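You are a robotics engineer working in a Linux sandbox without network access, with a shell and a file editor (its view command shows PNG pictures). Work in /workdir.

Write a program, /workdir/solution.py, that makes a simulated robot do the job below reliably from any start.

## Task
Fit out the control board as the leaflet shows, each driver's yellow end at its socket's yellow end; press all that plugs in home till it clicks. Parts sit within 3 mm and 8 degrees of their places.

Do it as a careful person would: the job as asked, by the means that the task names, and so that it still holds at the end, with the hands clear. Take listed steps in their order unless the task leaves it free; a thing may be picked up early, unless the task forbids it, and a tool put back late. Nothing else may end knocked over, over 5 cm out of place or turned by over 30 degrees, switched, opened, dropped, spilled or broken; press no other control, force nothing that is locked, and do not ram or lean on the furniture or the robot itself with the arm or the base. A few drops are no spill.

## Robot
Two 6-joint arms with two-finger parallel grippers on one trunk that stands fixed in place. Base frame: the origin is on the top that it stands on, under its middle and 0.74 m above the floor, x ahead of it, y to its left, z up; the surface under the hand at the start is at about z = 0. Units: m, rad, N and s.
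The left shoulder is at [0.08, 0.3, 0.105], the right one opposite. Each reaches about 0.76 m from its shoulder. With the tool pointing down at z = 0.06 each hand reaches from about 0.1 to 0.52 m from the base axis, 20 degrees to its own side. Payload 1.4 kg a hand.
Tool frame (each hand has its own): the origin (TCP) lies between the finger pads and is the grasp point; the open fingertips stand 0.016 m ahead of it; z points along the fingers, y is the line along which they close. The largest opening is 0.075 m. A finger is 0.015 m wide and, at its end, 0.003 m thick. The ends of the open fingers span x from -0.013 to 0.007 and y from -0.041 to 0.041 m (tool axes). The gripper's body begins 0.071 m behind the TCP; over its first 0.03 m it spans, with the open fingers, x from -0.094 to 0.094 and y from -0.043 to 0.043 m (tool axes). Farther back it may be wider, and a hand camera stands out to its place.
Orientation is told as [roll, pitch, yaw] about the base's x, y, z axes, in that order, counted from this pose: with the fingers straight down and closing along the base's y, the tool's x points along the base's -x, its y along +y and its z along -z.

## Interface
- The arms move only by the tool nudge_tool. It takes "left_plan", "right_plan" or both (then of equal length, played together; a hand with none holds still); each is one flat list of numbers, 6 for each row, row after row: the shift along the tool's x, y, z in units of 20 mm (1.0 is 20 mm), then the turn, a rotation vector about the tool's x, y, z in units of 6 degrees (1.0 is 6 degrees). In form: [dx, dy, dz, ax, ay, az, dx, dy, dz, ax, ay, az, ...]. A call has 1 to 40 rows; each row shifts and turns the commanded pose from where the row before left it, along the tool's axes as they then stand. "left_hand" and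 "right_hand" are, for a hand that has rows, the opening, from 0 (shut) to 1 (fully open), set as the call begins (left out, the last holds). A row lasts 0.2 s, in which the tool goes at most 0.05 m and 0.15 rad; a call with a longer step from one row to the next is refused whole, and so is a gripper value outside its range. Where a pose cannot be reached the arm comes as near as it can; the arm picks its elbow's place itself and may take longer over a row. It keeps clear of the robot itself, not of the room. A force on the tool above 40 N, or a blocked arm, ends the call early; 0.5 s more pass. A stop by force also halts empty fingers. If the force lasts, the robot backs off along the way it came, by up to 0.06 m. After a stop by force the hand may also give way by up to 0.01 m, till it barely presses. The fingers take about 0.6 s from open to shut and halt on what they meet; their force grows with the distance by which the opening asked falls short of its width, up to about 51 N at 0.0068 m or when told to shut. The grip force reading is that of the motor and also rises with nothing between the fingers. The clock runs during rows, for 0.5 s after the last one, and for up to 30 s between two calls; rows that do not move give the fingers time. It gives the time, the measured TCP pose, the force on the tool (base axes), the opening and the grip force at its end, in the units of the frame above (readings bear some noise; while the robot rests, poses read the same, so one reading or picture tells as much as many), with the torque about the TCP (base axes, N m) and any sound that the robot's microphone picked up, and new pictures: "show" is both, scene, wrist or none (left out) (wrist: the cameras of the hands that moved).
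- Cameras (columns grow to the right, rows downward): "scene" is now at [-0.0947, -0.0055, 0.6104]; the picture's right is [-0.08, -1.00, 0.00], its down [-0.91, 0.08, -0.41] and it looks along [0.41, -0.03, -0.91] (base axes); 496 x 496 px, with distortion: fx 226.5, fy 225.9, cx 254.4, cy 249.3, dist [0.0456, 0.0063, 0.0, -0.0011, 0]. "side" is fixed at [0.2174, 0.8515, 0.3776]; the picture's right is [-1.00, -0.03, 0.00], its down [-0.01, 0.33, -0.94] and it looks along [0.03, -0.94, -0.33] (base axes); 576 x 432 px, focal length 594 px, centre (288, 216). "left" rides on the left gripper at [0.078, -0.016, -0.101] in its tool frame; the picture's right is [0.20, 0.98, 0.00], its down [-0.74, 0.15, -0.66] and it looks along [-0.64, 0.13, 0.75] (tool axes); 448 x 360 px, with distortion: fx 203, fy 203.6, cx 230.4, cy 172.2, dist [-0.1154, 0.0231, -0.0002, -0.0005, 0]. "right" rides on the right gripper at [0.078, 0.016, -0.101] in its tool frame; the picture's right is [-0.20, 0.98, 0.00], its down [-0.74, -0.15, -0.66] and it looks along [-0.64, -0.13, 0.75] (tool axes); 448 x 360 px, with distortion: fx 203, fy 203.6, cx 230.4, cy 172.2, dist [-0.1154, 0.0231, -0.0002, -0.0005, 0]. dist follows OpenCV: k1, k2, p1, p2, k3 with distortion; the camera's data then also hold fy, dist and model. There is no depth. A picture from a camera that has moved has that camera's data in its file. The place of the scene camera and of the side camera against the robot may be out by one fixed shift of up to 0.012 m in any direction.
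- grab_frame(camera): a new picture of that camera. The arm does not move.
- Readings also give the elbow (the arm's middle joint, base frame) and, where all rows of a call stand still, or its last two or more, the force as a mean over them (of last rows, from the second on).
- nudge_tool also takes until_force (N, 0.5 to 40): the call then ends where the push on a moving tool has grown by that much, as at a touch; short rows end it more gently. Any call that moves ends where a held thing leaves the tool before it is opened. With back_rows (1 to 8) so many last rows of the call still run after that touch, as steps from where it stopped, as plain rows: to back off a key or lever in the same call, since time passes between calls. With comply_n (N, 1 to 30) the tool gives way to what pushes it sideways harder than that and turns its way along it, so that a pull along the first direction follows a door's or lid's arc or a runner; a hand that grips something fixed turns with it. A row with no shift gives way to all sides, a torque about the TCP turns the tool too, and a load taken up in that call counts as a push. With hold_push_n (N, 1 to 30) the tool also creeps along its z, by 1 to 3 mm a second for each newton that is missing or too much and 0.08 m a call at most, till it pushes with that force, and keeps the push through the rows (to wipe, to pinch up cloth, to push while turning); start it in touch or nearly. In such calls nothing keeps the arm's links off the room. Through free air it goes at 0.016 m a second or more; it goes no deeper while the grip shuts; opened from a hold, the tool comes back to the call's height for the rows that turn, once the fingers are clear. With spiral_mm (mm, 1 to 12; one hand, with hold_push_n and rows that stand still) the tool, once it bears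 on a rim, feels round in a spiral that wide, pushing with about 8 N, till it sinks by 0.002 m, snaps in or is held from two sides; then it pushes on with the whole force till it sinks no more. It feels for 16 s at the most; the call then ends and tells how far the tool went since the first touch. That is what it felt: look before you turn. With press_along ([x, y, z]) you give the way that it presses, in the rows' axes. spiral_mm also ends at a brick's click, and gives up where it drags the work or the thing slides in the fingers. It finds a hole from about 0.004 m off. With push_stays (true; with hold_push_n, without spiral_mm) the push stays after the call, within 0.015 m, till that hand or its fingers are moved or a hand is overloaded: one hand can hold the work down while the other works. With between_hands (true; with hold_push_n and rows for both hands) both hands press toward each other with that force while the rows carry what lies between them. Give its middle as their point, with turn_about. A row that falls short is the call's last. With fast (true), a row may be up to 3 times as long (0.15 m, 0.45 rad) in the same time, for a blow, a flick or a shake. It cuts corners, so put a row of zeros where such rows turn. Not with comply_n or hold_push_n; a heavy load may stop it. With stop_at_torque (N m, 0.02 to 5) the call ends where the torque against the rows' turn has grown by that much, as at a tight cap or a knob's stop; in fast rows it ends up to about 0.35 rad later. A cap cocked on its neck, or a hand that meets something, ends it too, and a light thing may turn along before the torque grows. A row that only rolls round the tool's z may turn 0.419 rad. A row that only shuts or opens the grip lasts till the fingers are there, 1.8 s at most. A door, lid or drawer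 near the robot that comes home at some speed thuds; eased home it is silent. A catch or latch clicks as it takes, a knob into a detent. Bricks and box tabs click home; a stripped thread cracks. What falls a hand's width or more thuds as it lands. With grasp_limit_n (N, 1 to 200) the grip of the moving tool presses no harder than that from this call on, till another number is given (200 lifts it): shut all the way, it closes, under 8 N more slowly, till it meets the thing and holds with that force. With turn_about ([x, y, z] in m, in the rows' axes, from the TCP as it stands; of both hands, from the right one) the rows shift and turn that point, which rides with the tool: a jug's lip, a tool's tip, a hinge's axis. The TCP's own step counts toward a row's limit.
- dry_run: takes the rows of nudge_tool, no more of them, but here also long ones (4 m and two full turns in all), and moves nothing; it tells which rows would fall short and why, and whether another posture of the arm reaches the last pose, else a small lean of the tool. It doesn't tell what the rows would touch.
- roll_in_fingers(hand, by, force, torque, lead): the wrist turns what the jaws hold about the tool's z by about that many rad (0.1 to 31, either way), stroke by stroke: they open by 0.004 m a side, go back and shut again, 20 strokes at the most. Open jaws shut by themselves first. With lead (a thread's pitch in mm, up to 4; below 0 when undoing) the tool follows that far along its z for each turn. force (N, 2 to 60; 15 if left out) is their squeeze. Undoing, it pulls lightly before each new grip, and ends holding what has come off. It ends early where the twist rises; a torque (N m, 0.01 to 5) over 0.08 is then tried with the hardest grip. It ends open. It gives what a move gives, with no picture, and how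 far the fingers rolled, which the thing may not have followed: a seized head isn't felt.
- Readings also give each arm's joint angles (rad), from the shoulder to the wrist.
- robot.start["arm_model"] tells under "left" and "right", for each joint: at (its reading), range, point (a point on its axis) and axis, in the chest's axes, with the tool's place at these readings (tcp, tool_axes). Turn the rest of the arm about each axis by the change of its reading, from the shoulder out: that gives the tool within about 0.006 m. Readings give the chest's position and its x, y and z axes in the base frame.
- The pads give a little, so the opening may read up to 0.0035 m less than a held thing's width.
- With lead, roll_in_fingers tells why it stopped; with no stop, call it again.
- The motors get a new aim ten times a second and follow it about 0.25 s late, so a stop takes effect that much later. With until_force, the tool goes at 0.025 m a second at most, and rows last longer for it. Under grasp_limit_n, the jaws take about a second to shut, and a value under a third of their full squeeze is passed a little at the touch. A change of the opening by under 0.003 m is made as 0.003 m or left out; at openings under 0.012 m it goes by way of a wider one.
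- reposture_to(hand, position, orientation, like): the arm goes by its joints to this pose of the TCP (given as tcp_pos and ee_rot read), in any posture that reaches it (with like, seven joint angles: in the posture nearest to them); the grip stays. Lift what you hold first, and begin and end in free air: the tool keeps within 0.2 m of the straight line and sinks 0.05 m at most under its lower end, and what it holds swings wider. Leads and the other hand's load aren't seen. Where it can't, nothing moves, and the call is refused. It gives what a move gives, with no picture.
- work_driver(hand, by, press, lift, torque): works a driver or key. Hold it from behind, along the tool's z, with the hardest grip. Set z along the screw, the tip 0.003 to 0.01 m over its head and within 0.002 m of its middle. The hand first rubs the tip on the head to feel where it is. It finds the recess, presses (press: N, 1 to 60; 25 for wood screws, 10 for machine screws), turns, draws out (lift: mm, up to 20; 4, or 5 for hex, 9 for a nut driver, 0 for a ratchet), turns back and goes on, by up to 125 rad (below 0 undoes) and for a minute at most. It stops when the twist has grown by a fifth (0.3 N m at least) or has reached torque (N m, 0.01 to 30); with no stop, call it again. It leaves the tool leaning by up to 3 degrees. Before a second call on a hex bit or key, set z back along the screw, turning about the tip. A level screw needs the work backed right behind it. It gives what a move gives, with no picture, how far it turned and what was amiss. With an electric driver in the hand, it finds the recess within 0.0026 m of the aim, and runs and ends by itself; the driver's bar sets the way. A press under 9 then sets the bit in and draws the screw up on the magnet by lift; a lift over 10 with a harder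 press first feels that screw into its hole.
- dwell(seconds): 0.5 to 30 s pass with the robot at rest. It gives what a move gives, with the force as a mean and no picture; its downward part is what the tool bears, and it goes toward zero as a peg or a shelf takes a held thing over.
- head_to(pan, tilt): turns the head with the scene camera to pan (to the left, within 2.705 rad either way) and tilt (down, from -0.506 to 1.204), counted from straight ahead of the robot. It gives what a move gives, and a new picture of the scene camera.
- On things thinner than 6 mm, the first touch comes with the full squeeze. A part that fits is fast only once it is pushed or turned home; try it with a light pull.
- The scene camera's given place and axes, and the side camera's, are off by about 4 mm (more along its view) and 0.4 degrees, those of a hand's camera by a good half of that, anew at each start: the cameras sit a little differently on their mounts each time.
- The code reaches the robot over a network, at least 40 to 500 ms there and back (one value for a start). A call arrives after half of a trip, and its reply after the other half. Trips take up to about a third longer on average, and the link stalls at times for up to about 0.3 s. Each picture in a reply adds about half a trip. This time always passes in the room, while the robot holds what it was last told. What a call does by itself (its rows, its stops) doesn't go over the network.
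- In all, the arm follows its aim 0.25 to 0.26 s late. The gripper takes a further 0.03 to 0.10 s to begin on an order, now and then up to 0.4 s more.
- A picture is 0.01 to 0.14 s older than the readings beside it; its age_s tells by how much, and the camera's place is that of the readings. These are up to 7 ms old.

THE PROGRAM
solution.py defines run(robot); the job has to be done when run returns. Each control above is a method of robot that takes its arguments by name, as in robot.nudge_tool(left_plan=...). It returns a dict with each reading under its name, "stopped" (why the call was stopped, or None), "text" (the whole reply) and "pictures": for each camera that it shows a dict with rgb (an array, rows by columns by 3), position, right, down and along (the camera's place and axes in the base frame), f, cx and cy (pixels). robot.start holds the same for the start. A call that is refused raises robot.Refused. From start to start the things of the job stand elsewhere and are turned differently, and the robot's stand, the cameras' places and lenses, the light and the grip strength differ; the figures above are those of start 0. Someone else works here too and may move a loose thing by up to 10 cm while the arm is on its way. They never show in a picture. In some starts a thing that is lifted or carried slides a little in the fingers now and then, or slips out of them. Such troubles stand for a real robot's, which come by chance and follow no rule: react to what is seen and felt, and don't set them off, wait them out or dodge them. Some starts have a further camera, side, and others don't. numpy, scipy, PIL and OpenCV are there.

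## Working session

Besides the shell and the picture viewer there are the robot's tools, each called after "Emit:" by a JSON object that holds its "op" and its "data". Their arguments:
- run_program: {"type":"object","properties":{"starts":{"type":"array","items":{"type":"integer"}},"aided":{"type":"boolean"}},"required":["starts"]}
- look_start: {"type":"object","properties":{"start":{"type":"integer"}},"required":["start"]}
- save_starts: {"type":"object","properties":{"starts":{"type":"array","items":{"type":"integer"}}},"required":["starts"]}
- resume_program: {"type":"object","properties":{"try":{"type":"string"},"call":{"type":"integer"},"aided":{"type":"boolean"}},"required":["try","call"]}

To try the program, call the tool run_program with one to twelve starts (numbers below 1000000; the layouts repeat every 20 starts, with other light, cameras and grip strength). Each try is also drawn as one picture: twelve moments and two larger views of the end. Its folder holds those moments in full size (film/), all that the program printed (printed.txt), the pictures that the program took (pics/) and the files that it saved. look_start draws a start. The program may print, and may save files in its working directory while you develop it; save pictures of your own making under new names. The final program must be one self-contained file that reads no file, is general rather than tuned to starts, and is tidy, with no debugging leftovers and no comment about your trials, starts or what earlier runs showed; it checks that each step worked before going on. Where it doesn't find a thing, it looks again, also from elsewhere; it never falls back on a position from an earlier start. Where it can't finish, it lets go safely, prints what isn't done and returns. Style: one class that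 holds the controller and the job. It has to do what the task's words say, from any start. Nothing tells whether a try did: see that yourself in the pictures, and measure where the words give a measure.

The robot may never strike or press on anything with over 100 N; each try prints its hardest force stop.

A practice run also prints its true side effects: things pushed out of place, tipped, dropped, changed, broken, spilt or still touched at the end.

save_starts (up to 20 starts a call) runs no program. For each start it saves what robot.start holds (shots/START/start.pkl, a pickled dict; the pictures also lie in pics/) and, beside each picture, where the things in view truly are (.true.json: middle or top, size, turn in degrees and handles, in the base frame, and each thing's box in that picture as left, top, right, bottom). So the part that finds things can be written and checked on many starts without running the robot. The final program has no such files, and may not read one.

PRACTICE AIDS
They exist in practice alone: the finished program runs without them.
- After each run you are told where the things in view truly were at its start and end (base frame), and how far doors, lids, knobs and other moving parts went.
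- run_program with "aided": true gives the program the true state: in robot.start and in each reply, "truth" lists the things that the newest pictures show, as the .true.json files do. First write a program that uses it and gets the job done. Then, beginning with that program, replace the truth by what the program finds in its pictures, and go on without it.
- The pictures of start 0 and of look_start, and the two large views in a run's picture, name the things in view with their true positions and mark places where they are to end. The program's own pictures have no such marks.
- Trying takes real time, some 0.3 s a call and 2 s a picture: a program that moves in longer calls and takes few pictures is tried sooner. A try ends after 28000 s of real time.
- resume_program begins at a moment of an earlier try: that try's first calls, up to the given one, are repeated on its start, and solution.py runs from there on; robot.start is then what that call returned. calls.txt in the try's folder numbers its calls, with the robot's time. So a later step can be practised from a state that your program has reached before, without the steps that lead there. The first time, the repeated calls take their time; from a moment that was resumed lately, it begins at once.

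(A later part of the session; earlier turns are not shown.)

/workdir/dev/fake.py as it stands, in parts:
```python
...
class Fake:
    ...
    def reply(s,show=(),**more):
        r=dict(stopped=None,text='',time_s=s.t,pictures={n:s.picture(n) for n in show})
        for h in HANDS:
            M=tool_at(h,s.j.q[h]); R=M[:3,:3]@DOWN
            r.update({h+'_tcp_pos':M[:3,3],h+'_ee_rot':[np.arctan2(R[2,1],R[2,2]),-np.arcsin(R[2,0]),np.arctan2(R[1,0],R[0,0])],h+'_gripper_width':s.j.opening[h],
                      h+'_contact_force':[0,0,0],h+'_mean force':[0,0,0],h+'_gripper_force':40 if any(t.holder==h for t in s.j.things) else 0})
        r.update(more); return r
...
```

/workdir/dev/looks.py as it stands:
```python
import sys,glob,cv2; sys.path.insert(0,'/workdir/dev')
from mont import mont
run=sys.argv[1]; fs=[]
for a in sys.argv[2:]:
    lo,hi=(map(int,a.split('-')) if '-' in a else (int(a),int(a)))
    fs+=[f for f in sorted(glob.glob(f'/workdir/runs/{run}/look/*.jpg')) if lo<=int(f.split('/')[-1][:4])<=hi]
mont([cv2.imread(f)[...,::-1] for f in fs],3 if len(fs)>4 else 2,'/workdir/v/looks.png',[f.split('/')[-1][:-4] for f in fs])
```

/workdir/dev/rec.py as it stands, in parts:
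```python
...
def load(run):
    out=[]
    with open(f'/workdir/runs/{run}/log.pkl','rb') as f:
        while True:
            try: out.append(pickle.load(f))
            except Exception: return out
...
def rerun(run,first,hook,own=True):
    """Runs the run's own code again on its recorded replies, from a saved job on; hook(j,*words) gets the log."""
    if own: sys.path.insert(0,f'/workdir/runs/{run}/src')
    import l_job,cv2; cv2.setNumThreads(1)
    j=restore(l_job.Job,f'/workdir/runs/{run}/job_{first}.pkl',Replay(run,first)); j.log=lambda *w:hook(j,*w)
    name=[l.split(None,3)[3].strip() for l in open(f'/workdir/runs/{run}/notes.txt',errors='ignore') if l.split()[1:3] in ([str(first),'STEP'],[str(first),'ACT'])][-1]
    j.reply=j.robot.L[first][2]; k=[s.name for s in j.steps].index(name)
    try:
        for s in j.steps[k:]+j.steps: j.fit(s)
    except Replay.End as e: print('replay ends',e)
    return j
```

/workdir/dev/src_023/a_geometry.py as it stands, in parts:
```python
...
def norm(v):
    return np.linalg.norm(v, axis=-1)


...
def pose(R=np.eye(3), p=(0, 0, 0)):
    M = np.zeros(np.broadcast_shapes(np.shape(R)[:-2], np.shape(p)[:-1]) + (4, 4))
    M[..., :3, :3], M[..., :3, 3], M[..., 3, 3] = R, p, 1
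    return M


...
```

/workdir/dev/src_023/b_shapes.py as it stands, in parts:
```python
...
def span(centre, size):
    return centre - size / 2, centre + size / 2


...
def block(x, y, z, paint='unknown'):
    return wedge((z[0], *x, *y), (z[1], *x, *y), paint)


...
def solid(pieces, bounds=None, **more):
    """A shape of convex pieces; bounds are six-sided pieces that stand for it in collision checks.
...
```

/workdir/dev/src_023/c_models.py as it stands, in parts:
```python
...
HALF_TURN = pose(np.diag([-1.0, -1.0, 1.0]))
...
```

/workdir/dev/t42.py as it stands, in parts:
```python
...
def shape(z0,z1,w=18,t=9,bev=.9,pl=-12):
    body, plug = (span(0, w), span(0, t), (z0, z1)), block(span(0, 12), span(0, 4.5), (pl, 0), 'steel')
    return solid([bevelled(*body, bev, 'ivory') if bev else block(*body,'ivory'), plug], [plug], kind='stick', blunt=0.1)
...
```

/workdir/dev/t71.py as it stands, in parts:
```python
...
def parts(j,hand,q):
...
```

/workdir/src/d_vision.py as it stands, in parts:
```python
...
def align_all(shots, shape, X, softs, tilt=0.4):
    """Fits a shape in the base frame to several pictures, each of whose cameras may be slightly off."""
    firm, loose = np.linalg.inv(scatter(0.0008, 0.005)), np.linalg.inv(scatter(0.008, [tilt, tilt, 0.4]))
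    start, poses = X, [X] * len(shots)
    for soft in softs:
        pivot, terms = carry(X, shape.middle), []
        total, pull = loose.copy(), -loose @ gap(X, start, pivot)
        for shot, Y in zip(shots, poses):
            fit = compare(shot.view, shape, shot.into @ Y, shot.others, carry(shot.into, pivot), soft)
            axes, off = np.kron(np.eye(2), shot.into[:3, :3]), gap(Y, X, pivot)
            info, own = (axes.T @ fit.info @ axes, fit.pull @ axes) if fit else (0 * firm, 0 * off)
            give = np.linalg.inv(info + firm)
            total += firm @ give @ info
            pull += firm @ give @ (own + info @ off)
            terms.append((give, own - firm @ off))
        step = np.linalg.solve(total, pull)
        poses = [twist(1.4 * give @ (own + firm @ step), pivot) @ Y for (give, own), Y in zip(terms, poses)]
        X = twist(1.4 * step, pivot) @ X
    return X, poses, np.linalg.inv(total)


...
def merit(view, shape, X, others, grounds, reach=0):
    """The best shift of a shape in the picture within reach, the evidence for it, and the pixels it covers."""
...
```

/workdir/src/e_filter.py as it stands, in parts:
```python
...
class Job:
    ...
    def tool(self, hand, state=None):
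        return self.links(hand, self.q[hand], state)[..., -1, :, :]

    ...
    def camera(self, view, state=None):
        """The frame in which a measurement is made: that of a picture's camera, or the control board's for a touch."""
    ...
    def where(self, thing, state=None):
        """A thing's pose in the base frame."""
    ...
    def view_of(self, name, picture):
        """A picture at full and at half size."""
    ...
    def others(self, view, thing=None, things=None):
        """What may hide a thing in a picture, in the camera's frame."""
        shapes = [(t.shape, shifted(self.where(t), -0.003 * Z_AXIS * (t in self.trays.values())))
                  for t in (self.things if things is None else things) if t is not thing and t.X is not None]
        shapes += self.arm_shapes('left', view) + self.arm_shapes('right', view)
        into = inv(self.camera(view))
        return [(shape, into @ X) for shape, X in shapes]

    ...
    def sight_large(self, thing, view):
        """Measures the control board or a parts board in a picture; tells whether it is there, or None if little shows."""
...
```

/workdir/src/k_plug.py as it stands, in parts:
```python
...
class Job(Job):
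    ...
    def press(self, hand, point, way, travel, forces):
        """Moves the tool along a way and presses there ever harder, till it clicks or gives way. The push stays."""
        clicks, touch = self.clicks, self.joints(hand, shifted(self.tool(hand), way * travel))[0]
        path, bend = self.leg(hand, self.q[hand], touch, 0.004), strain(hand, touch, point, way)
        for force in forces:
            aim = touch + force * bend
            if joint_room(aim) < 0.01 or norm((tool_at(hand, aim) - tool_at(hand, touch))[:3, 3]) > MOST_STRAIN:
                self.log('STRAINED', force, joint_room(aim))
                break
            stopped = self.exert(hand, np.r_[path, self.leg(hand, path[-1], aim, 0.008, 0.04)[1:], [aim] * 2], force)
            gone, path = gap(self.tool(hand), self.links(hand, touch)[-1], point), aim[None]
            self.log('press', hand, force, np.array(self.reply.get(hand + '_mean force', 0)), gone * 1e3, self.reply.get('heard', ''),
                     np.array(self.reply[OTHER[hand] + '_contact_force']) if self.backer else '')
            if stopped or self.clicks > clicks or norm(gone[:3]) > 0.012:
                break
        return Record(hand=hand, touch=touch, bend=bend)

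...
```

View /workdir/v/a.png

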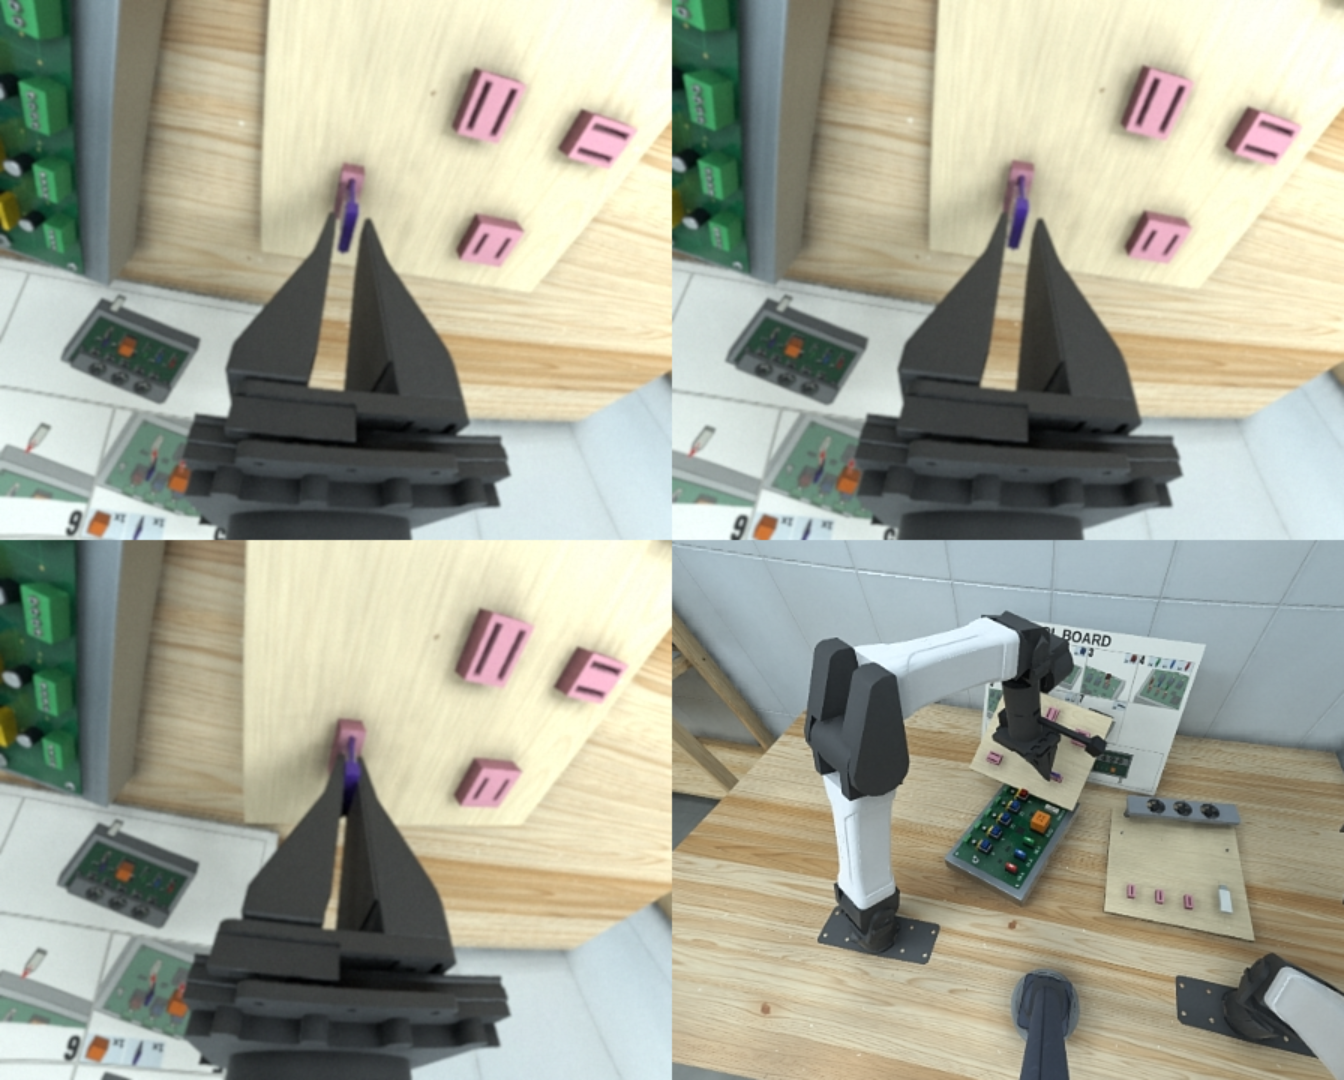

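```bash
cd /workdir/dev; grep -n "^def merit" -B1 -A32 ../src/d_vision.py; grep -n "^def grounds_round" -A12 ../src/d_vision.py; cat > t81.py <<'E'
from rec import *
import glob,subprocess
run=sys.argv[1]
N=[l.split() for l in open(f'/workdir/runs/{run}/notes.txt',errors='ignore')]
first=[int(w[1]) for w in N if w[2:4]==['STEP','radio']]
if not first: sys.exit()
class Done(BaseException): pass
def hook(j,*w):
    if w[0]=='shut':
        from l_job import gap,inv,pose,MM,HALF_TURN,norm,turn_of
        p=j.parts[9]; H=j.trays['left'].X@pose(p=np.array([55,60,19])*MM); T=j.tool(w[1])@inv(j.trying[1])
        j.off=min((gap(inv(H)@T@t,np.eye(4),np.zeros(3)) for t in p.shape.twins),key=lambda g:norm(g[3:]))
    if w[0]=='part' and w[1]=='radio' and w[2] in('left','right'):
        from l_job import solid,block,span,merit,inv,PAINT,BEDS
        h=w[2]; view=j.view_of(h,j.reply['pictures'][h]); p=j.parts[9]
        F=solid([block(span(0,12),span(0,29),(-10,0),'pink')])
        X=inv(j.camera(view))@j.where(p)
        _,v,a=merit(view,F,X,j.others(view,things=[p]),BEDS[:3],2)
        tray=j.sight_large(j.trays['left'],view)
        print(run,j.robot.n,'pink %.2f area %d'%(v/a,a),'tray',tray,'grasp off holder',j.off*1e3); raise Done
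try: rerun(run,first[0],hook)
except Done: pass
E
ls -d ../runs/025* ../runs/023* | xargs -n1 basename | xargs -P2 -n1 python3 t81.py 2>&1 | tail -40
```

```text
365-
366:def merit(view, shape, X, others, grounds, reach=0):
367-    """The best shift of a shape in the picture within reach, the evidence for it, and the pixels it covers."""
368-    window = window_of(view.lens, carry(X, shape.verts), 2)
369-    if np.diff(window, axis=0).min() < 4:
370-        return X, 0, 0
371-    masks = halved(shape.named[render(view.lens, window, shape, X, others)[0]])
372-    wide = window + [[-reach], [reach]]
373-    inside = np.clip(wide, 0, view.lens.size)
374-    signs = evidence(crop(view.rgb, inside), shape.names, grounds) * crop(view.open, inside)[..., None]
375-    signs = np.pad(signs, [*abs(wide - inside).T[::-1], (0, 0)])
376-    match = sum(cv2.matchTemplate(signs[..., k], masks[..., k], cv2.TM_CCORR) for k in range(masks.shape[-1]))
377-    j, i = np.unravel_index(match.argmax(), match.shape)
378-    middle = carry(X, shape.middle)
379-    ray = rays_of(view.lens, pixels(view.lens, middle) + (i - reach, j - reach))
380-    return shifted(X, unit(ray) * norm(middle) - middle), float(match[j, i]), float(masks.sum())
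381-
382-
383-PLAN_CELL, PLAN_LOW, PLAN_HIGH = 0.003, np.array([0, -0.7]), np.array([0.8, 0.7])
384-
385-
386-def plan_pixels(view, camera, height):
387-    """For the cells of a level grid over the table: their pixels, and whether the picture shows them."""
388-    x, y = np.meshgrid(*map(np.arange, PLAN_LOW, PLAN_HIGH, [PLAN_CELL] * 2))
389-    P = carry(inv(camera), np.stack([x, y, np.full(x.shape, height)], -1).reshape(-1, 3)).reshape(x.shape + (3,))
390-    px = pixels(view.lens, P).astype(F32)
391-    shown = in_picture(view.lens, px, 1) & (norm(P[..., :2]) < view.lens.widest * P[..., 2])
392-    return px * shown[..., None], shown * cv2.remap(view.open, px * shown[..., None], None, cv2.INTER_LINEAR)
393-
394-
395-def plan_of(views, height, paints, grounds):
396-    """The evidence for each paint on a level grid, as the mean over pictures given with their cameras."""
397-    total, weight = 0, 0.05
398-    for view, camera in views:
312:def grounds_round(view, spot, radius):
313-    """The main colours in a ring round a camera point."""
314-    ring = spin(Z_AXIS, np.arange(48) * np.pi / 24)[:, None, :, 0] * radius * np.array([1.05, 1.2, 1.35, 1.5])[:, None]
315-    px = np.clip(pixels(view.lens, spot + ring @ facing(spot).T), 0, np.subtract(view.lens.size, 1)).astype(int)
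316-    samples = view.rgb[px[..., 1], px[..., 0]].reshape(-1, 3)
317-    cv2.setRNGSeed(0)
318-    _, labels, colours = cv2.kmeans(samples, 4, None, (1, 8, 0), 2, cv2.KMEANS_PP_CENTERS)
319-    return colours[np.bincount(labels.ravel(), minlength=4) > 0.12 * len(samples)] + 1
320-
321-
322-def stencils_of(shape, size=28, count=160):
323-    """Where a shape's paints show from many sides."""
324-    if shape.stencils is None:
023_start41 967 pink -1.68 area 550 tray True grasp off holder [  0.98   1.15  -0.36 -15.22  -6.16   1.74]
023_start42 1006 pink -0.53 area 499 tray True grasp off holder [  0.22   0.45   0.39 -17.01  -2.02  10.72]
023_start43 1256 pink -1.25 area 503 tray True grasp off holder [  0.76   0.67  -0.94 -14.54  11.    10.44]
023_start47 915 pink -1.47 area 526 tray True grasp off holder [  0.01  11.09   0.89 207.05  -4.06 -51.73]
023_start48 1053 pink -1.62 area 685 tray True grasp off holder [-0.57  1.63  0.15 -5.58 13.88  0.86]
023_start50 839 pink -1.58 area 651 tray True grasp off holder [-0.06  1.69 -0.16 -1.82 11.28 -3.97]
023_start51 987 pink -0.88 area 531 tray True grasp off holder [ -0.12  -0.15  -2.2  -10.75  12.95   8.13]
023_start49 1093 pink 0.22 area 365 tray True grasp off holder [  0.07   1.93  -1.15 -11.36  23.6    7.3 ]
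023_start53 934 pink -0.63 area 499 tray None grasp off holder [  5.48   1.3   -0.4   12.57  21.38 -23.06]
023_start54 856 pink -0.79 area 482 tray True grasp off holder [  0.65   0.08   0.96 -19.74 -12.17  -0.91]
023_start56 1065 pink 0.34 area 315 tray True grasp off holder [ 0.06  0.34 -1.92 -4.86  7.85  9.32]
025_start80 741 pink -0.04 area 343 tray True grasp off holder [  1.87   0.14   1.8    1.54 -32.    -2.73]
025_start83 960 pink 0.59 area 361 tray True grasp off holder [ 0.14  1.9  -1.07 -8.09  6.68  1.45]
025_start84 864 pink -0.78 area 561 tray True grasp off holder [  0.37  -0.08  -0.27 -18.1   -8.5    8.02]
025_start85 838 pink 0.33 area 348 tray True grasp off holder [ -0.29   2.08  -1.18 -11.24   7.52  12.82]
025_start86 897 pink 1.49 area 391 tray None grasp off holder [0.08 3.3  0.96 7.33 6.86 3.07]
025_start91 987 pink -0.61 area 502 tray True grasp off holder [  0.31  -0.68  -1.25 -28.46   4.17   6.06]
the left hand is held off the radio
025_start90 819 pink -2.04 area 644 tray True grasp off holder [0.49 1.6  0.46 0.88 6.85 4.03]
025_start92 1013 pink -1.09 area 478 tray True grasp off holder [ 0.48  1.19 -0.54 -5.86 -3.75  2.45]
025_start95 982 pink -0.27 area 497 tray True grasp off holder [ 0.37  1.38 -0.17 -1.5  -1.56 11.94]
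025_start97 1001 pink -0.88 area 491 tray True grasp off holder [  0.46  -0.52  -1.24 -29.54   4.02   8.9 ]
025_start98 859 pink -0.62 area 554 tray True grasp off holder [-0.01  2.55  0.15 -7.   -4.65  6.07]
025_start99 806 pink -1.63 area 724 tray True grasp off holder [  0.01   0.98  -0.39 -12.11  -2.62  22.65]
```

```bash
cd /workdir/dev; awk '/STEP memory/{f=1} f' ../runs/025_start97/notes.txt | grep -av "large\|settle\|grasp " | cut -c1-200 | head -120
```

```text
1732 1047 STEP memory stick
1732 1047 PLAN memory stick 2.61 ['right', 'left'] [0.19 1.42]
1742 1051 part stick None right near True area 1471 colour 1.03 values [2.78] miss [ -1.2   -1.48  -0.49  45.45 -19.85 -13.54] odds -2.0
1747 1056 part stick None right near True area 1837 colour 0.81 values [2.38] miss [ -0.06   0.22   0.6   21.62 -17.63  -7.47] odds -4.62
1752 1061 part stick None right near True area 1843 colour 0.88 values [2.41] miss [  0.09   0.01   0.7   20.97 -12.43  -3.67] odds -5.05
1757 1066 shut right 17.2 18.0 52.2 [ 0.27 -0.29 -0.56]
1759 1068 part stick right right near True area 2106 colour 0.51 values [2.95] miss [  0.05   0.74   0.41 -10.77 -24.72  -4.74] odds -1.95
1759 1068 PLAN memory stick 5.78 ['right', 'left', 'right'] [0.18 0.22 2.96]
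1770 1070 part stick right right near True area 2103 colour -0.56 values [3.23] miss [ -0.07  -0.27   0.04 -13.05 -13.71   7.1 ] odds -3.06
1776 1072 part stick right left near True area 1597 colour -0.04 values [3.47] miss [ 0.59 -0.08 -0.66  6.95 -3.85  7.77] odds -3.45
1787 1075 part stick right left near True area 1218 colour 0.26 values [3.36] miss [-1.13 -0.99 -0.97 15.16 10.55 -8.1 ] odds -1.5
1792 1080 part stick right left near True area 1528 colour 0.12 values [3.01] miss [ 0.71 -0.22 -0.26 -8.6   0.16  1.6 ] odds -2.05
1797 1085 part stick right left near True area 1500 colour 0.08 values [2.93] miss [ 1.07 -0.25 -0.65  1.   -0.01  1.38] odds -1.86
1801 1088 shut left 17.2 18.0 51.9 [ 0.13 -0.3   0.12]
1804 1091 part stick left left near True area 1837 colour -0.2 values [3.16] miss [  -0.19    0.18    1.07 -134.65  -18.52    4.52] odds -1.51
1806 1092 part stick left right near True area 1375 colour -0.34 values [3.12] miss [  0.68  -0.33  -0.09  22.04 -12.45   4.86] odds -1.88
1810 1093 PLAN memory stick 3.67 ['left', 'right', 'left'] [0.22 0.13 1.31]
1817 1095 part stick left left near True area 1827 colour -0.22 values [2.18] miss [ -0.58  -0.1    1.76 -95.96  -1.98   1.43] odds -1.72
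1823 1097 part stick left right near True area 987 colour 0.18 values [3.39] miss [ -1.99   0.49   1.   -27.43  -1.88 -14.26] odds -0.94
1828 1100 part stick left right near True area 535 colour 0.2 values [3.56] miss [-1.14 -0.19 -0.3  15.09  0.25  8.22] odds -2.34
1833 1105 part stick left right near True area 678 colour 0.25 values [3.52] miss [-0.08 -0.1   0.06  7.72 -5.58 -6.82] odds -4.39
1836 1107 part stick left right near True area 674 colour 0.17 values [3.81] miss [ 0.02 -0.2   0.09  8.9  -0.64  9.94] odds -4.83
1841 1112 shut right 8.2 9.0 52.6 [-0.11 -0.62  0.09]
1845 1115 part stick right right near True area 1242 colour 0.17 values [3.82] miss [ -0.49  -0.28   1.52  27.68 -29.14   7.69] odds -1.96
1846 1116 part stick right left near True area 784 colour -0.22 values [2.06] miss [-2.32 -0.84 -0.07 -2.1  -0.88 12.34] odds -0.74
1852 1117 PLAN memory stick 2.54 ['right', 'left'] [0.13 1.41]
1862 1119 part stick right right near True area 1214 colour 0.4 values [2.85] miss [ -0.14  -0.45   0.75 -32.85  -6.61   4.4 ] odds -2.95
1867 1121 part stick right left near True area 548 colour 0.1 values [2.8] miss [  0.45   0.28  -0.1  -11.33 -52.84 -35.44] odds -1.99
1873 1124 part stick right left near True area 673 colour 0.99 values [3.02] miss [ -0.5   -0.5   -0.31   4.07   7.55 -16.76] odds -3.01
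1878 1129 part stick right left near True area 821 colour 0.3 values [3.45] miss [  0.02  -0.51  -0.26  12.23 -14.5   -1.66] odds -3.56
1883 1134 part stick right left near True area 799 colour 0.22 values [2.29] miss [ -0.14  -0.76  -0.27  -4.55  23.64 -13.77] odds -3.24
1887 1137 shut left 17.2 18.0 51.8 [-0.11  0.17  0.32]
1890 1140 part stick left left near True area 2188 colour 0.13 values [3.7] miss [  0.44  -1.61  -0.91  19.45 -14.45  11.13] odds -1.29
1892 1141 part stick left right near True area 495 colour 1.0 values [3.55] miss [ -0.47  -0.73  -0.09  -1.53  18.8  -16.18] odds -2.77
1898 1142 PLAN memory stick 1.34 ['left'] [1.34]
1907 1144 part stick left left near True area 2228 colour -0.43 values [2.87] miss [-0.12  0.22  0.44 68.83 -3.81  2.95] odds -3.06
1913 1147 part stick left right near True area 711 colour -0.48 values [1.69] miss [  5.    -0.3    0.31  17.13 -13.94 -10.97] odds 4.75
1921 1151 part stick left left near True area 2022 colour -0.17 values [3.21] miss [ 0.12 -0.35 -0.27 -1.22  3.79  0.8 ] odds -3.21
1921 1151 hold right 0.63 [0.1  0.09 0.04]
1938 1164 press right 4 [6.83 0.53 0.29] [ 2.65  1.03  0.64  1.21 -4.87 -2.46]  
1942 1168 FEEL lag 12.82 up 1.0
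1944 1169 LEAN [-2.5  0.   0. ] [ 0.  0. -4.] at [-2.85  0.79 -2.96] [ 0.15  1.23 -0.02] [-2.82 -0.42  4.59] 
1945 1170 LEAN [-2.5   3.99  0.  ] [ 0.  0. -4.] at [-2.84  1.34 -2.86] [ 0.15  1.23 -0.02] [-1.12 -0.22  5.29] 
1946 1171 LEAN [-2.5  7.2  0. ] [ 0.  0. -4.] at [-3.3   2.06 -2.36] [ 0.15  1.22 -0.08] [-0.61 -2.21  3.09] 
1948 1172 LEAN [-2.5 10.4  0. ] [ 0.  0. -4.] at [-3.69  3.07 -3.06] [ 0.14  1.2  -0.11] [-0.92 -0.82  4.19] 
1949 1173 LEAN [-2.5  13.61  0.  ] [ 0.  0. -4.] at [-4.37  7.31 -3.85] [ 0.19  1.21 -0.18] [-0.62 -2.22  4.19] 
1950 1174 LEAN [-2.5   4.11  0.  ] [ 0.  0. -4.] at [-3.81  6.5  -3.73] [ 0.22  1.24 -0.12] [1.58 2.18 3.91] 
1951 1175 LEAN [-2.5  0.9  0. ] [ 0.  0. -4.] at [-3.79  6.45 -3.82] [ 0.24  1.26 -0.12] [1.69 3.69 3.42] 
1953 1176 LEAN [-2.5 -2.3  0. ] [ 0.  0. -4.] at [-3.83  6.14 -3.71] [ 0.25  1.26 -0.04] [0.98 4.48 4.42] 
1954 1177 LEAN [-2.5  -5.51  0.  ] [ 0.  0. -4.] at [-3.83  6.04 -3.71] [ 0.25  1.26 -0.04] [1.68 5.78 4.63] 
1955 1178 LEAN [-2.5  -8.71  0.  ] [ 0.  0. -4.] at [-3.67  4.7  -3.81] [ 0.27  1.24 -0.02] [0.98 6.78 4.43] 
1956 1179 LEAN [-3.67 -1.71 -0.  ] [ 1.  0. -4.] at [-3.59  4.99 -3.7 ] [0.28 1.24 0.05] [-2.72  2.28  5.  ] 
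1958 1180 LEAN [-3.59 -3.71 -0.  ] [ 1.5  0.  -4. ] at [-3.06  5.27 -3.5 ] [0.26 1.26 0.05] [2.38 5.18 3.93] 
1959 1181 LEAN [-3.06 -1.71 -0.  ] [ 2.  0. -4.] at [-2.66  5.03 -3.59] [0.28 1.26 0.06] [-2.32  1.99  3.8 ] 
1960 1182 LEAN [-2.66 -3.71 -0.  ] [ 2.5  0.  -4. ] at [ 1.3   4.61 -4.51] [0.29 1.21 0.16] [-5.52  1.98  4.89] 
1962 1183 LEAN [ 1.3   4.61 -0.  ] [ 1.  0. -6.] at [ 1.26  5.34 -8.29] [ 0.4   0.08 -0.06] [-2.73 -1.43  6.68] 
1963 1184 FELT True [  0.89   4.09   6.49  34.58   4.22 -10.27]
1966 1185 press left 8 0 [  4.29   0.11   0.67  -2.58 -10.02   5.99]  [ 5.8  1.5 -2. ]
1968 1186 press left 12 0 [  5.79   0.2    0.81  -2.37 -14.98   9.  ]  [ 9.3  1.9 -3. ]
1969 1187 press left 15 0 [  7.28   0.18   1.03  -5.15 -19.06  10.96]  [12.7  2.2 -1.9]
1970 1188 press left 18 0 [  8.48   0.47   1.    -3.02 -21.96  14.  ]  [17.3  0.9  0.8]
1972 1189 press left 21 0 [  9.37   0.83   1.05  -1.93 -23.9   16.02]  [18.5  3.1 -0.8]
1977 1191 press left 8 0 [ 2.69  0.53  0.16  0.27 -5.95  4.02]  [ 6.9  1.3 -0.7]
1979 1192 press left 12 0 [ 3.89  0.78  0.25 -0.57 -8.97  5.01]  [12.1  1.9 -1.2]
1980 1193 press left 15 0 [  4.88   1.04   0.2   -0.47 -10.95   7.01]  [15.3  1.4 -0.7]
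1982 1194 press left 18 0 [  6.28   0.99   0.64   2.61 -12.8    9.1 ]  [17.9  1.3 -2.1]
1983 1195 press left 21 0 [  7.38   1.29   0.53   0.8  -15.86  12.05]  [21.   3.4 -4.6]
1987 1198 part stick left left near True area 1398 colour -0.13 values [3.84] miss [ 0.06  0.01  0.12 28.91 -6.29  1.16] odds -2.21
1987 1198 SEAT [  1.06   4.29   1.61  46.43  16.18 -10.67] 1.95
1995 1202 part stick board left wide False area 1018 colour -0.54 values [2.07 2.07 2.14] miss [-3.55  1.77 -0.03  1.75 36.98 62.59] odds 1.06
1995 1202 END memory stick False False [  1.06   4.29   1.61  46.43  16.18 -10.67]
2021 1209 idea [ 212.88 -106.93   24.84] 2 stick ivory 883 339 [ 0.01  0.98 -0.18]
2030 1210 SETBACK no hand can press on the stick
2030 1211 hold left 0.61 [0.08 0.09 0.04]
2050 1224 press left 4 [ 5.5   0.54 -1.72] [ 2.44  0.73 -0.54 -2.12 -3.99  6.86]  
2057 1227 part stick board right wide True area 1337 colour 0.68 values [2.98 2.92 3.28] miss [ -2.02   0.47  -0.71  44.38 204.84  65.19] odds -0.2
2062 1232 part stick board right near True area 1471 colour 0.77 values [3.63] miss [-0.78  0.37  0.75 37.06 76.04 -2.86] odds -3.04
2069 1237 press right 8 0 [  0.92  -2.45  -0.71 -11.36  -2.58  20.96]  [ 6.8  0.6 -1.3]
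2071 1238 press right 12 0 [  2.28  -3.93  -0.06 -18.22  -2.53  33.33]  [11.7 -1.1 -1.5]
2072 1239 press right 15 0 [  2.92  -4.63   0.91 -26.03  -6.24  43.11]  [13.8 -0.3 -2.5]
2074 1240 press right 18 0 [  4.01  -5.56   1.36 -31.26  -7.49  47.53]  [17.5 -0.9 -0.3]
2076 1241 STOPPED stopped in row 4 (left hand): the arm was blocked (hand on something outside); the commanded pose is now the measured one
2076 1241 press right 21 0 [-13.03 -12.3    0.72 -49.63  71.43  42.43]  [-0.9  0.8 -0.5]
2078 1243 part stick board right near True area 1293 colour 0.86 values [3.37] miss [-0.13  0.02  0.54  1.3  61.51 18.2 ] odds -3.84
2078 1243 END memory stick False True [  0.85   4.09   6.52  22.01 -53.44   7.21]
2080 1244 PLAN memory stick 1.39 ['left'] [1.39]
2094 1248 part stick board left wide True area 1077 colour 0.05 values [2.86 2.32 2.86] miss [-1.56 -1.97 -0.78 16.75  1.39  3.69] odds -0.15
2100 1253 part stick board left near False area 1241 colour -0.4 values [2.96] miss [ 0.08  0.63 -0.78 68.49 46.24 19.  ] odds -2.03
2100 1253 SETBACK the stick is not where it was
2120 1260 idea [ 208.92 -104.22   23.09] 2 stick ivory -32 -32 [-0.24 -0.91  0.34]
2188 1293 idea [ 216. -112.   25.] 2 stick ivory 1198 370 [ 0.01 -1.   -0.01]
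2196 1294 SETBACK no hand can press on the stick
2196 1295 SETBACK no hand can press on the stick
2196 1296 PLAN memory stick 1.45 ['right'] [1.45]
2206 1300 part stick board right wide True area 1321 colour 1.17 values [3.31 3.28 3.33] miss [ -3.26  -1.21  -1.99 -28.33  15.56  11.63] odds 0.42
2212 1306 part stick board right near True area 1599 colour 0.99 values [2.99] miss [  0.61  -1.3    0.86  12.16 -60.    -8.52] odds -1.36
2217 1311 part stick board right wide True area 1666 colour 1.12 values [3.15 3.13 3.16] miss [-0.73  0.76  0.04 -5.75 19.29  2.92] odds -2.29
2223 1316 shut right 17.2 18.0 51.7 [-0.43 -0.42 -1.31]
2225 1318 part stick right right near True area 2421 colour -0.57 values [3.9] miss [ -0.58  -0.64  -0.97 -38.49  30.43 -11.26] odds -1.68
2225 1318 PLAN memory stick 1.37 ['right'] [1.37]
2228 1320 part stick right right near True area 2454 colour -0.61 values [3.74] miss [ -0.11  -0.15   0.04 -34.55  21.21  -0.07] odds -3.58
2235 1322 part stick right left near True area 725 colour -0.32 values [2.38] miss [-2.26  2.61  1.45 -0.92 13.56 -6.19] odds 0.46
2240 1326 part stick right right near True area 2581 colour -0.88 values [3.97] miss [ 0.03 -0.04  0.63 13.73 -0.6  -1.29] odds -4.1
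2240 1326 hold left 0.67 [0.09 0.09 0.04]
2258 1338 press left 4 [ 3.05  2.71 -1.89] [ 1.65 -0.12 -0.36 -3.59  0.4  -0.83]  
2260 1341 FEEL lag 12.55 up 1.0
2262 1342 LEAN [-2.5  0.   0. ] [ 0.  0. -4.] at [-1.57  1.74 -1.34] [0.11 1.29 0.06] [ 1.48 -0.72  4.4 ] 
2263 1343 LEAN [-2.5   4.88  0.  ] [ 0.  0. -4.] at [-1.01  3.11 -1.29] [0.08 1.32 0.07] [ 0.49 -1.61  2.8 ] 
2264 1344 LEAN [-2.5   8.02  0.  ] [ 0.  0. -4.] at [-1.26  5.34 -2.35] [0.11 1.3  0.08] [-0.71 -3.71  1.98] 
2266 1345 LEAN [-2.5  11.16  0.  ] [ 0.  0. -4.] at [-0.65  6.07 -1.77] [0.06 1.3  0.12] [-0.91 -4.51  1.98] 
2267 1346 LEAN [-2.5   2.93  0.  ] [ 0.  0. -4.] at [-1.31  4.88 -2.63] [0.08 1.26 0.04] [0.69 2.29 3.61] 
2268 1347 LEAN [-2.5  -0.21  0.  ] [ 0.  0. -4.] at [-1.35  4.79 -2.59] [0.1  1.26 0.03] [0.38 4.48 5.12] 
2270 1348 LEAN [-2.5  -3.35  0.  ] [ 0.  0. -4.] at [-1.15  4.63 -2.7 ] [0.22 1.3  0.04] [1.38 5.68 5.53] 
2271 1349 LEAN [-2.5  -6.49  0.  ] [ 0.  0. -4.] at [-1.26  3.57 -2.75] [0.25 1.3  0.05] [2.28 8.07 6.54] 
2272 1350 LEAN [-2.5  -9.63  0.  ] [ 0.  0. -4.] at [-1.27  1.08 -3.13] [0.25 1.3  0.05] [2.48 8.67 6.74] 
2273 1351 LEAN [ -2.5  -12.76   0.  ] [ 0.  0. -4.] at [-1.21  0.92 -2.98] [0.26 1.31 0.04] [ 3.77 14.36  8.87] 
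2275 1352 LEAN [-1.21 -5.36 -0.  ] [ 1.  0. -4.] at [-0.39  1.04 -2.94] [0.23 1.3  0.05] [0.78 4.88 4.72] 
2276 1353 LEAN [-0.39 -7.36 -0.  ] [ 1.5  0.  -4. ] at [ 0.09  0.6  -3.13] [0.23 1.3  0.02] [1.68 4.08 6.12] 
2277 1354 LEAN [ 0.09 -5.36 -0.  ] [ 2.  0. -4.] at [-0.08  0.19 -3.2 ] [ 0.22  1.31 -0.  ] [-1.52  3.18  5.51] 
2278 1355 LEAN [-0.08 -7.36 -0.  ] [ 2.5  0.  -4. ] at [ 0.22 -0.04 -2.53] [0.23 1.29 0.02] [-2.12  6.28  4.92] 
```

```bash
cd /workdir/dev; cat > t82.py <<'E'
from rec import *
import glob
for run in sorted(glob.glob('/workdir/runs/%s*'%sys.argv[1])):
    N=[l.replace('[',' ').replace(']',' ').split() for l in open(run+'/notes.txt',errors='ignore')]; L=load(run.split('/')[-1]); step=''; out=''
    for i,w in enumerate(N):
        if len(w)>3 and w[2]=='STEP': step=w[3]
        if step!='memory' or len(w)<3: continue
        if w[2]=='FELT': out+='\n    felt %s %s:'%(w[3],' '.join(w[4:7]))
        if w[2]=='hold': out+='\n  hold %s'%w[3]
        if w[2]=='press' and float(w[4])>4:
            r=L[int(w[1])][2]; h=w[3]; o='left' if h=='right' else 'right'
            out+=' %s(%.0f/%.0f)%s'%(w[4],np.linalg.norm(r[h+'_contact_force']),np.linalg.norm(r[o+'_contact_force']),'*' if r.get('heard') else '')
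        if w[2]=='SEAT': out+=' rise %s'%w[-1]
        if w[2]=='END': out+=' END'
    print(run[-2:],out)
E
python3 t82.py 025
```

```text
80 
  hold right
    felt True 0.71 -3.03 8.56: 8(6/7) 12(8/11) 15(8/12)* END
83 
  hold left
    felt True -0.73 5.97 7.98: 8(7/6) 12(10/8) 15(13/13) 18(15/14) 21(18/16) 8(7/3) 12(11/10) 15(16/11) 18(16/13) 21(2/2) rise 5.94
    felt True -1.45 6.23 8.52: 8(8/2) 12(11/1) 15(13/1) 18(13/2) 8(9/2) 12(13/2) 15(13/3) 18(14/3) rise -20.02
    felt True 11.8 -4.09 -17.48: 8(8/4) 12(9/4) 15(14/5) 18(14/5) 8(8/5) 12(11/5) 15(14/4) 18(16/5) 21(16/7) rise -45.67
  hold left
  hold left
    felt True -0.21 -4.04 4.58: 8(7/3) 12(11/12)* END
84 
  hold left
    felt True -0.88 4.79 8.11: 8(7/6) 12(11/10)* END
85 
  hold right
  hold right
    felt True 0.53 1.01 7.87: 8(6/8) 12(10/11)* END
86 
90 
  hold right
    felt True -0.75 -2.2 5.72: 8(8/7) 12(9/11)* END
91 
  hold right
    felt True 0.52 -1.63 7.82: 8(7/6) 12(9/8) 15(11/12) 18(13/15) 21(1/1) 8(8/1) 12(10/1) 15(11/2) 18(13/4) 21(4/0) rise -5.3 END
  hold right
  hold right 8(9/7) 12(13/10) 15(15/11) 18(16/17) 21(21/19) END
92 
  hold left
  hold left
  hold left
  hold left
  hold left
  hold left
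  hold left
  hold left
  hold left
95 
  hold right
    felt True 0.3 -1.98 6.9: 8(8/7) 12(8/5) 15(11/9)* END
97 
  hold right
    felt True 0.89 4.09 6.49: 8(8/6) 12(10/10) 15(14/13) 18(16/17) 21(17/19) 8(10/7) 12(13/12) 15(15/15) 18(17/18) 21(20/22) rise 1.95 END
  hold left 8(7/7) 12(11/12) 15(15/14) 18(17/18) 21(2/1) END
  hold left
    felt True -1. 0.81 8.92: 8(8/6) 12(11/11) 15(11/17) 18(16/14) 21(6/2) 8(9/0) 12(9/2) 15(9/2) rise 2.67 END
98 
  hold right
    felt True -0.65 -0.02 8.97: 8(5/8) 12(7/10) 15(10/14) 18(13/16)* END
99 
  hold left
    felt True -1.5 0.85 8.01: 8(8/5) 12(8/8)* END
```

```bash
cd /workdir/dev; python3 looks.py 025_start97 1144-1260
```

```text
(no output)
```

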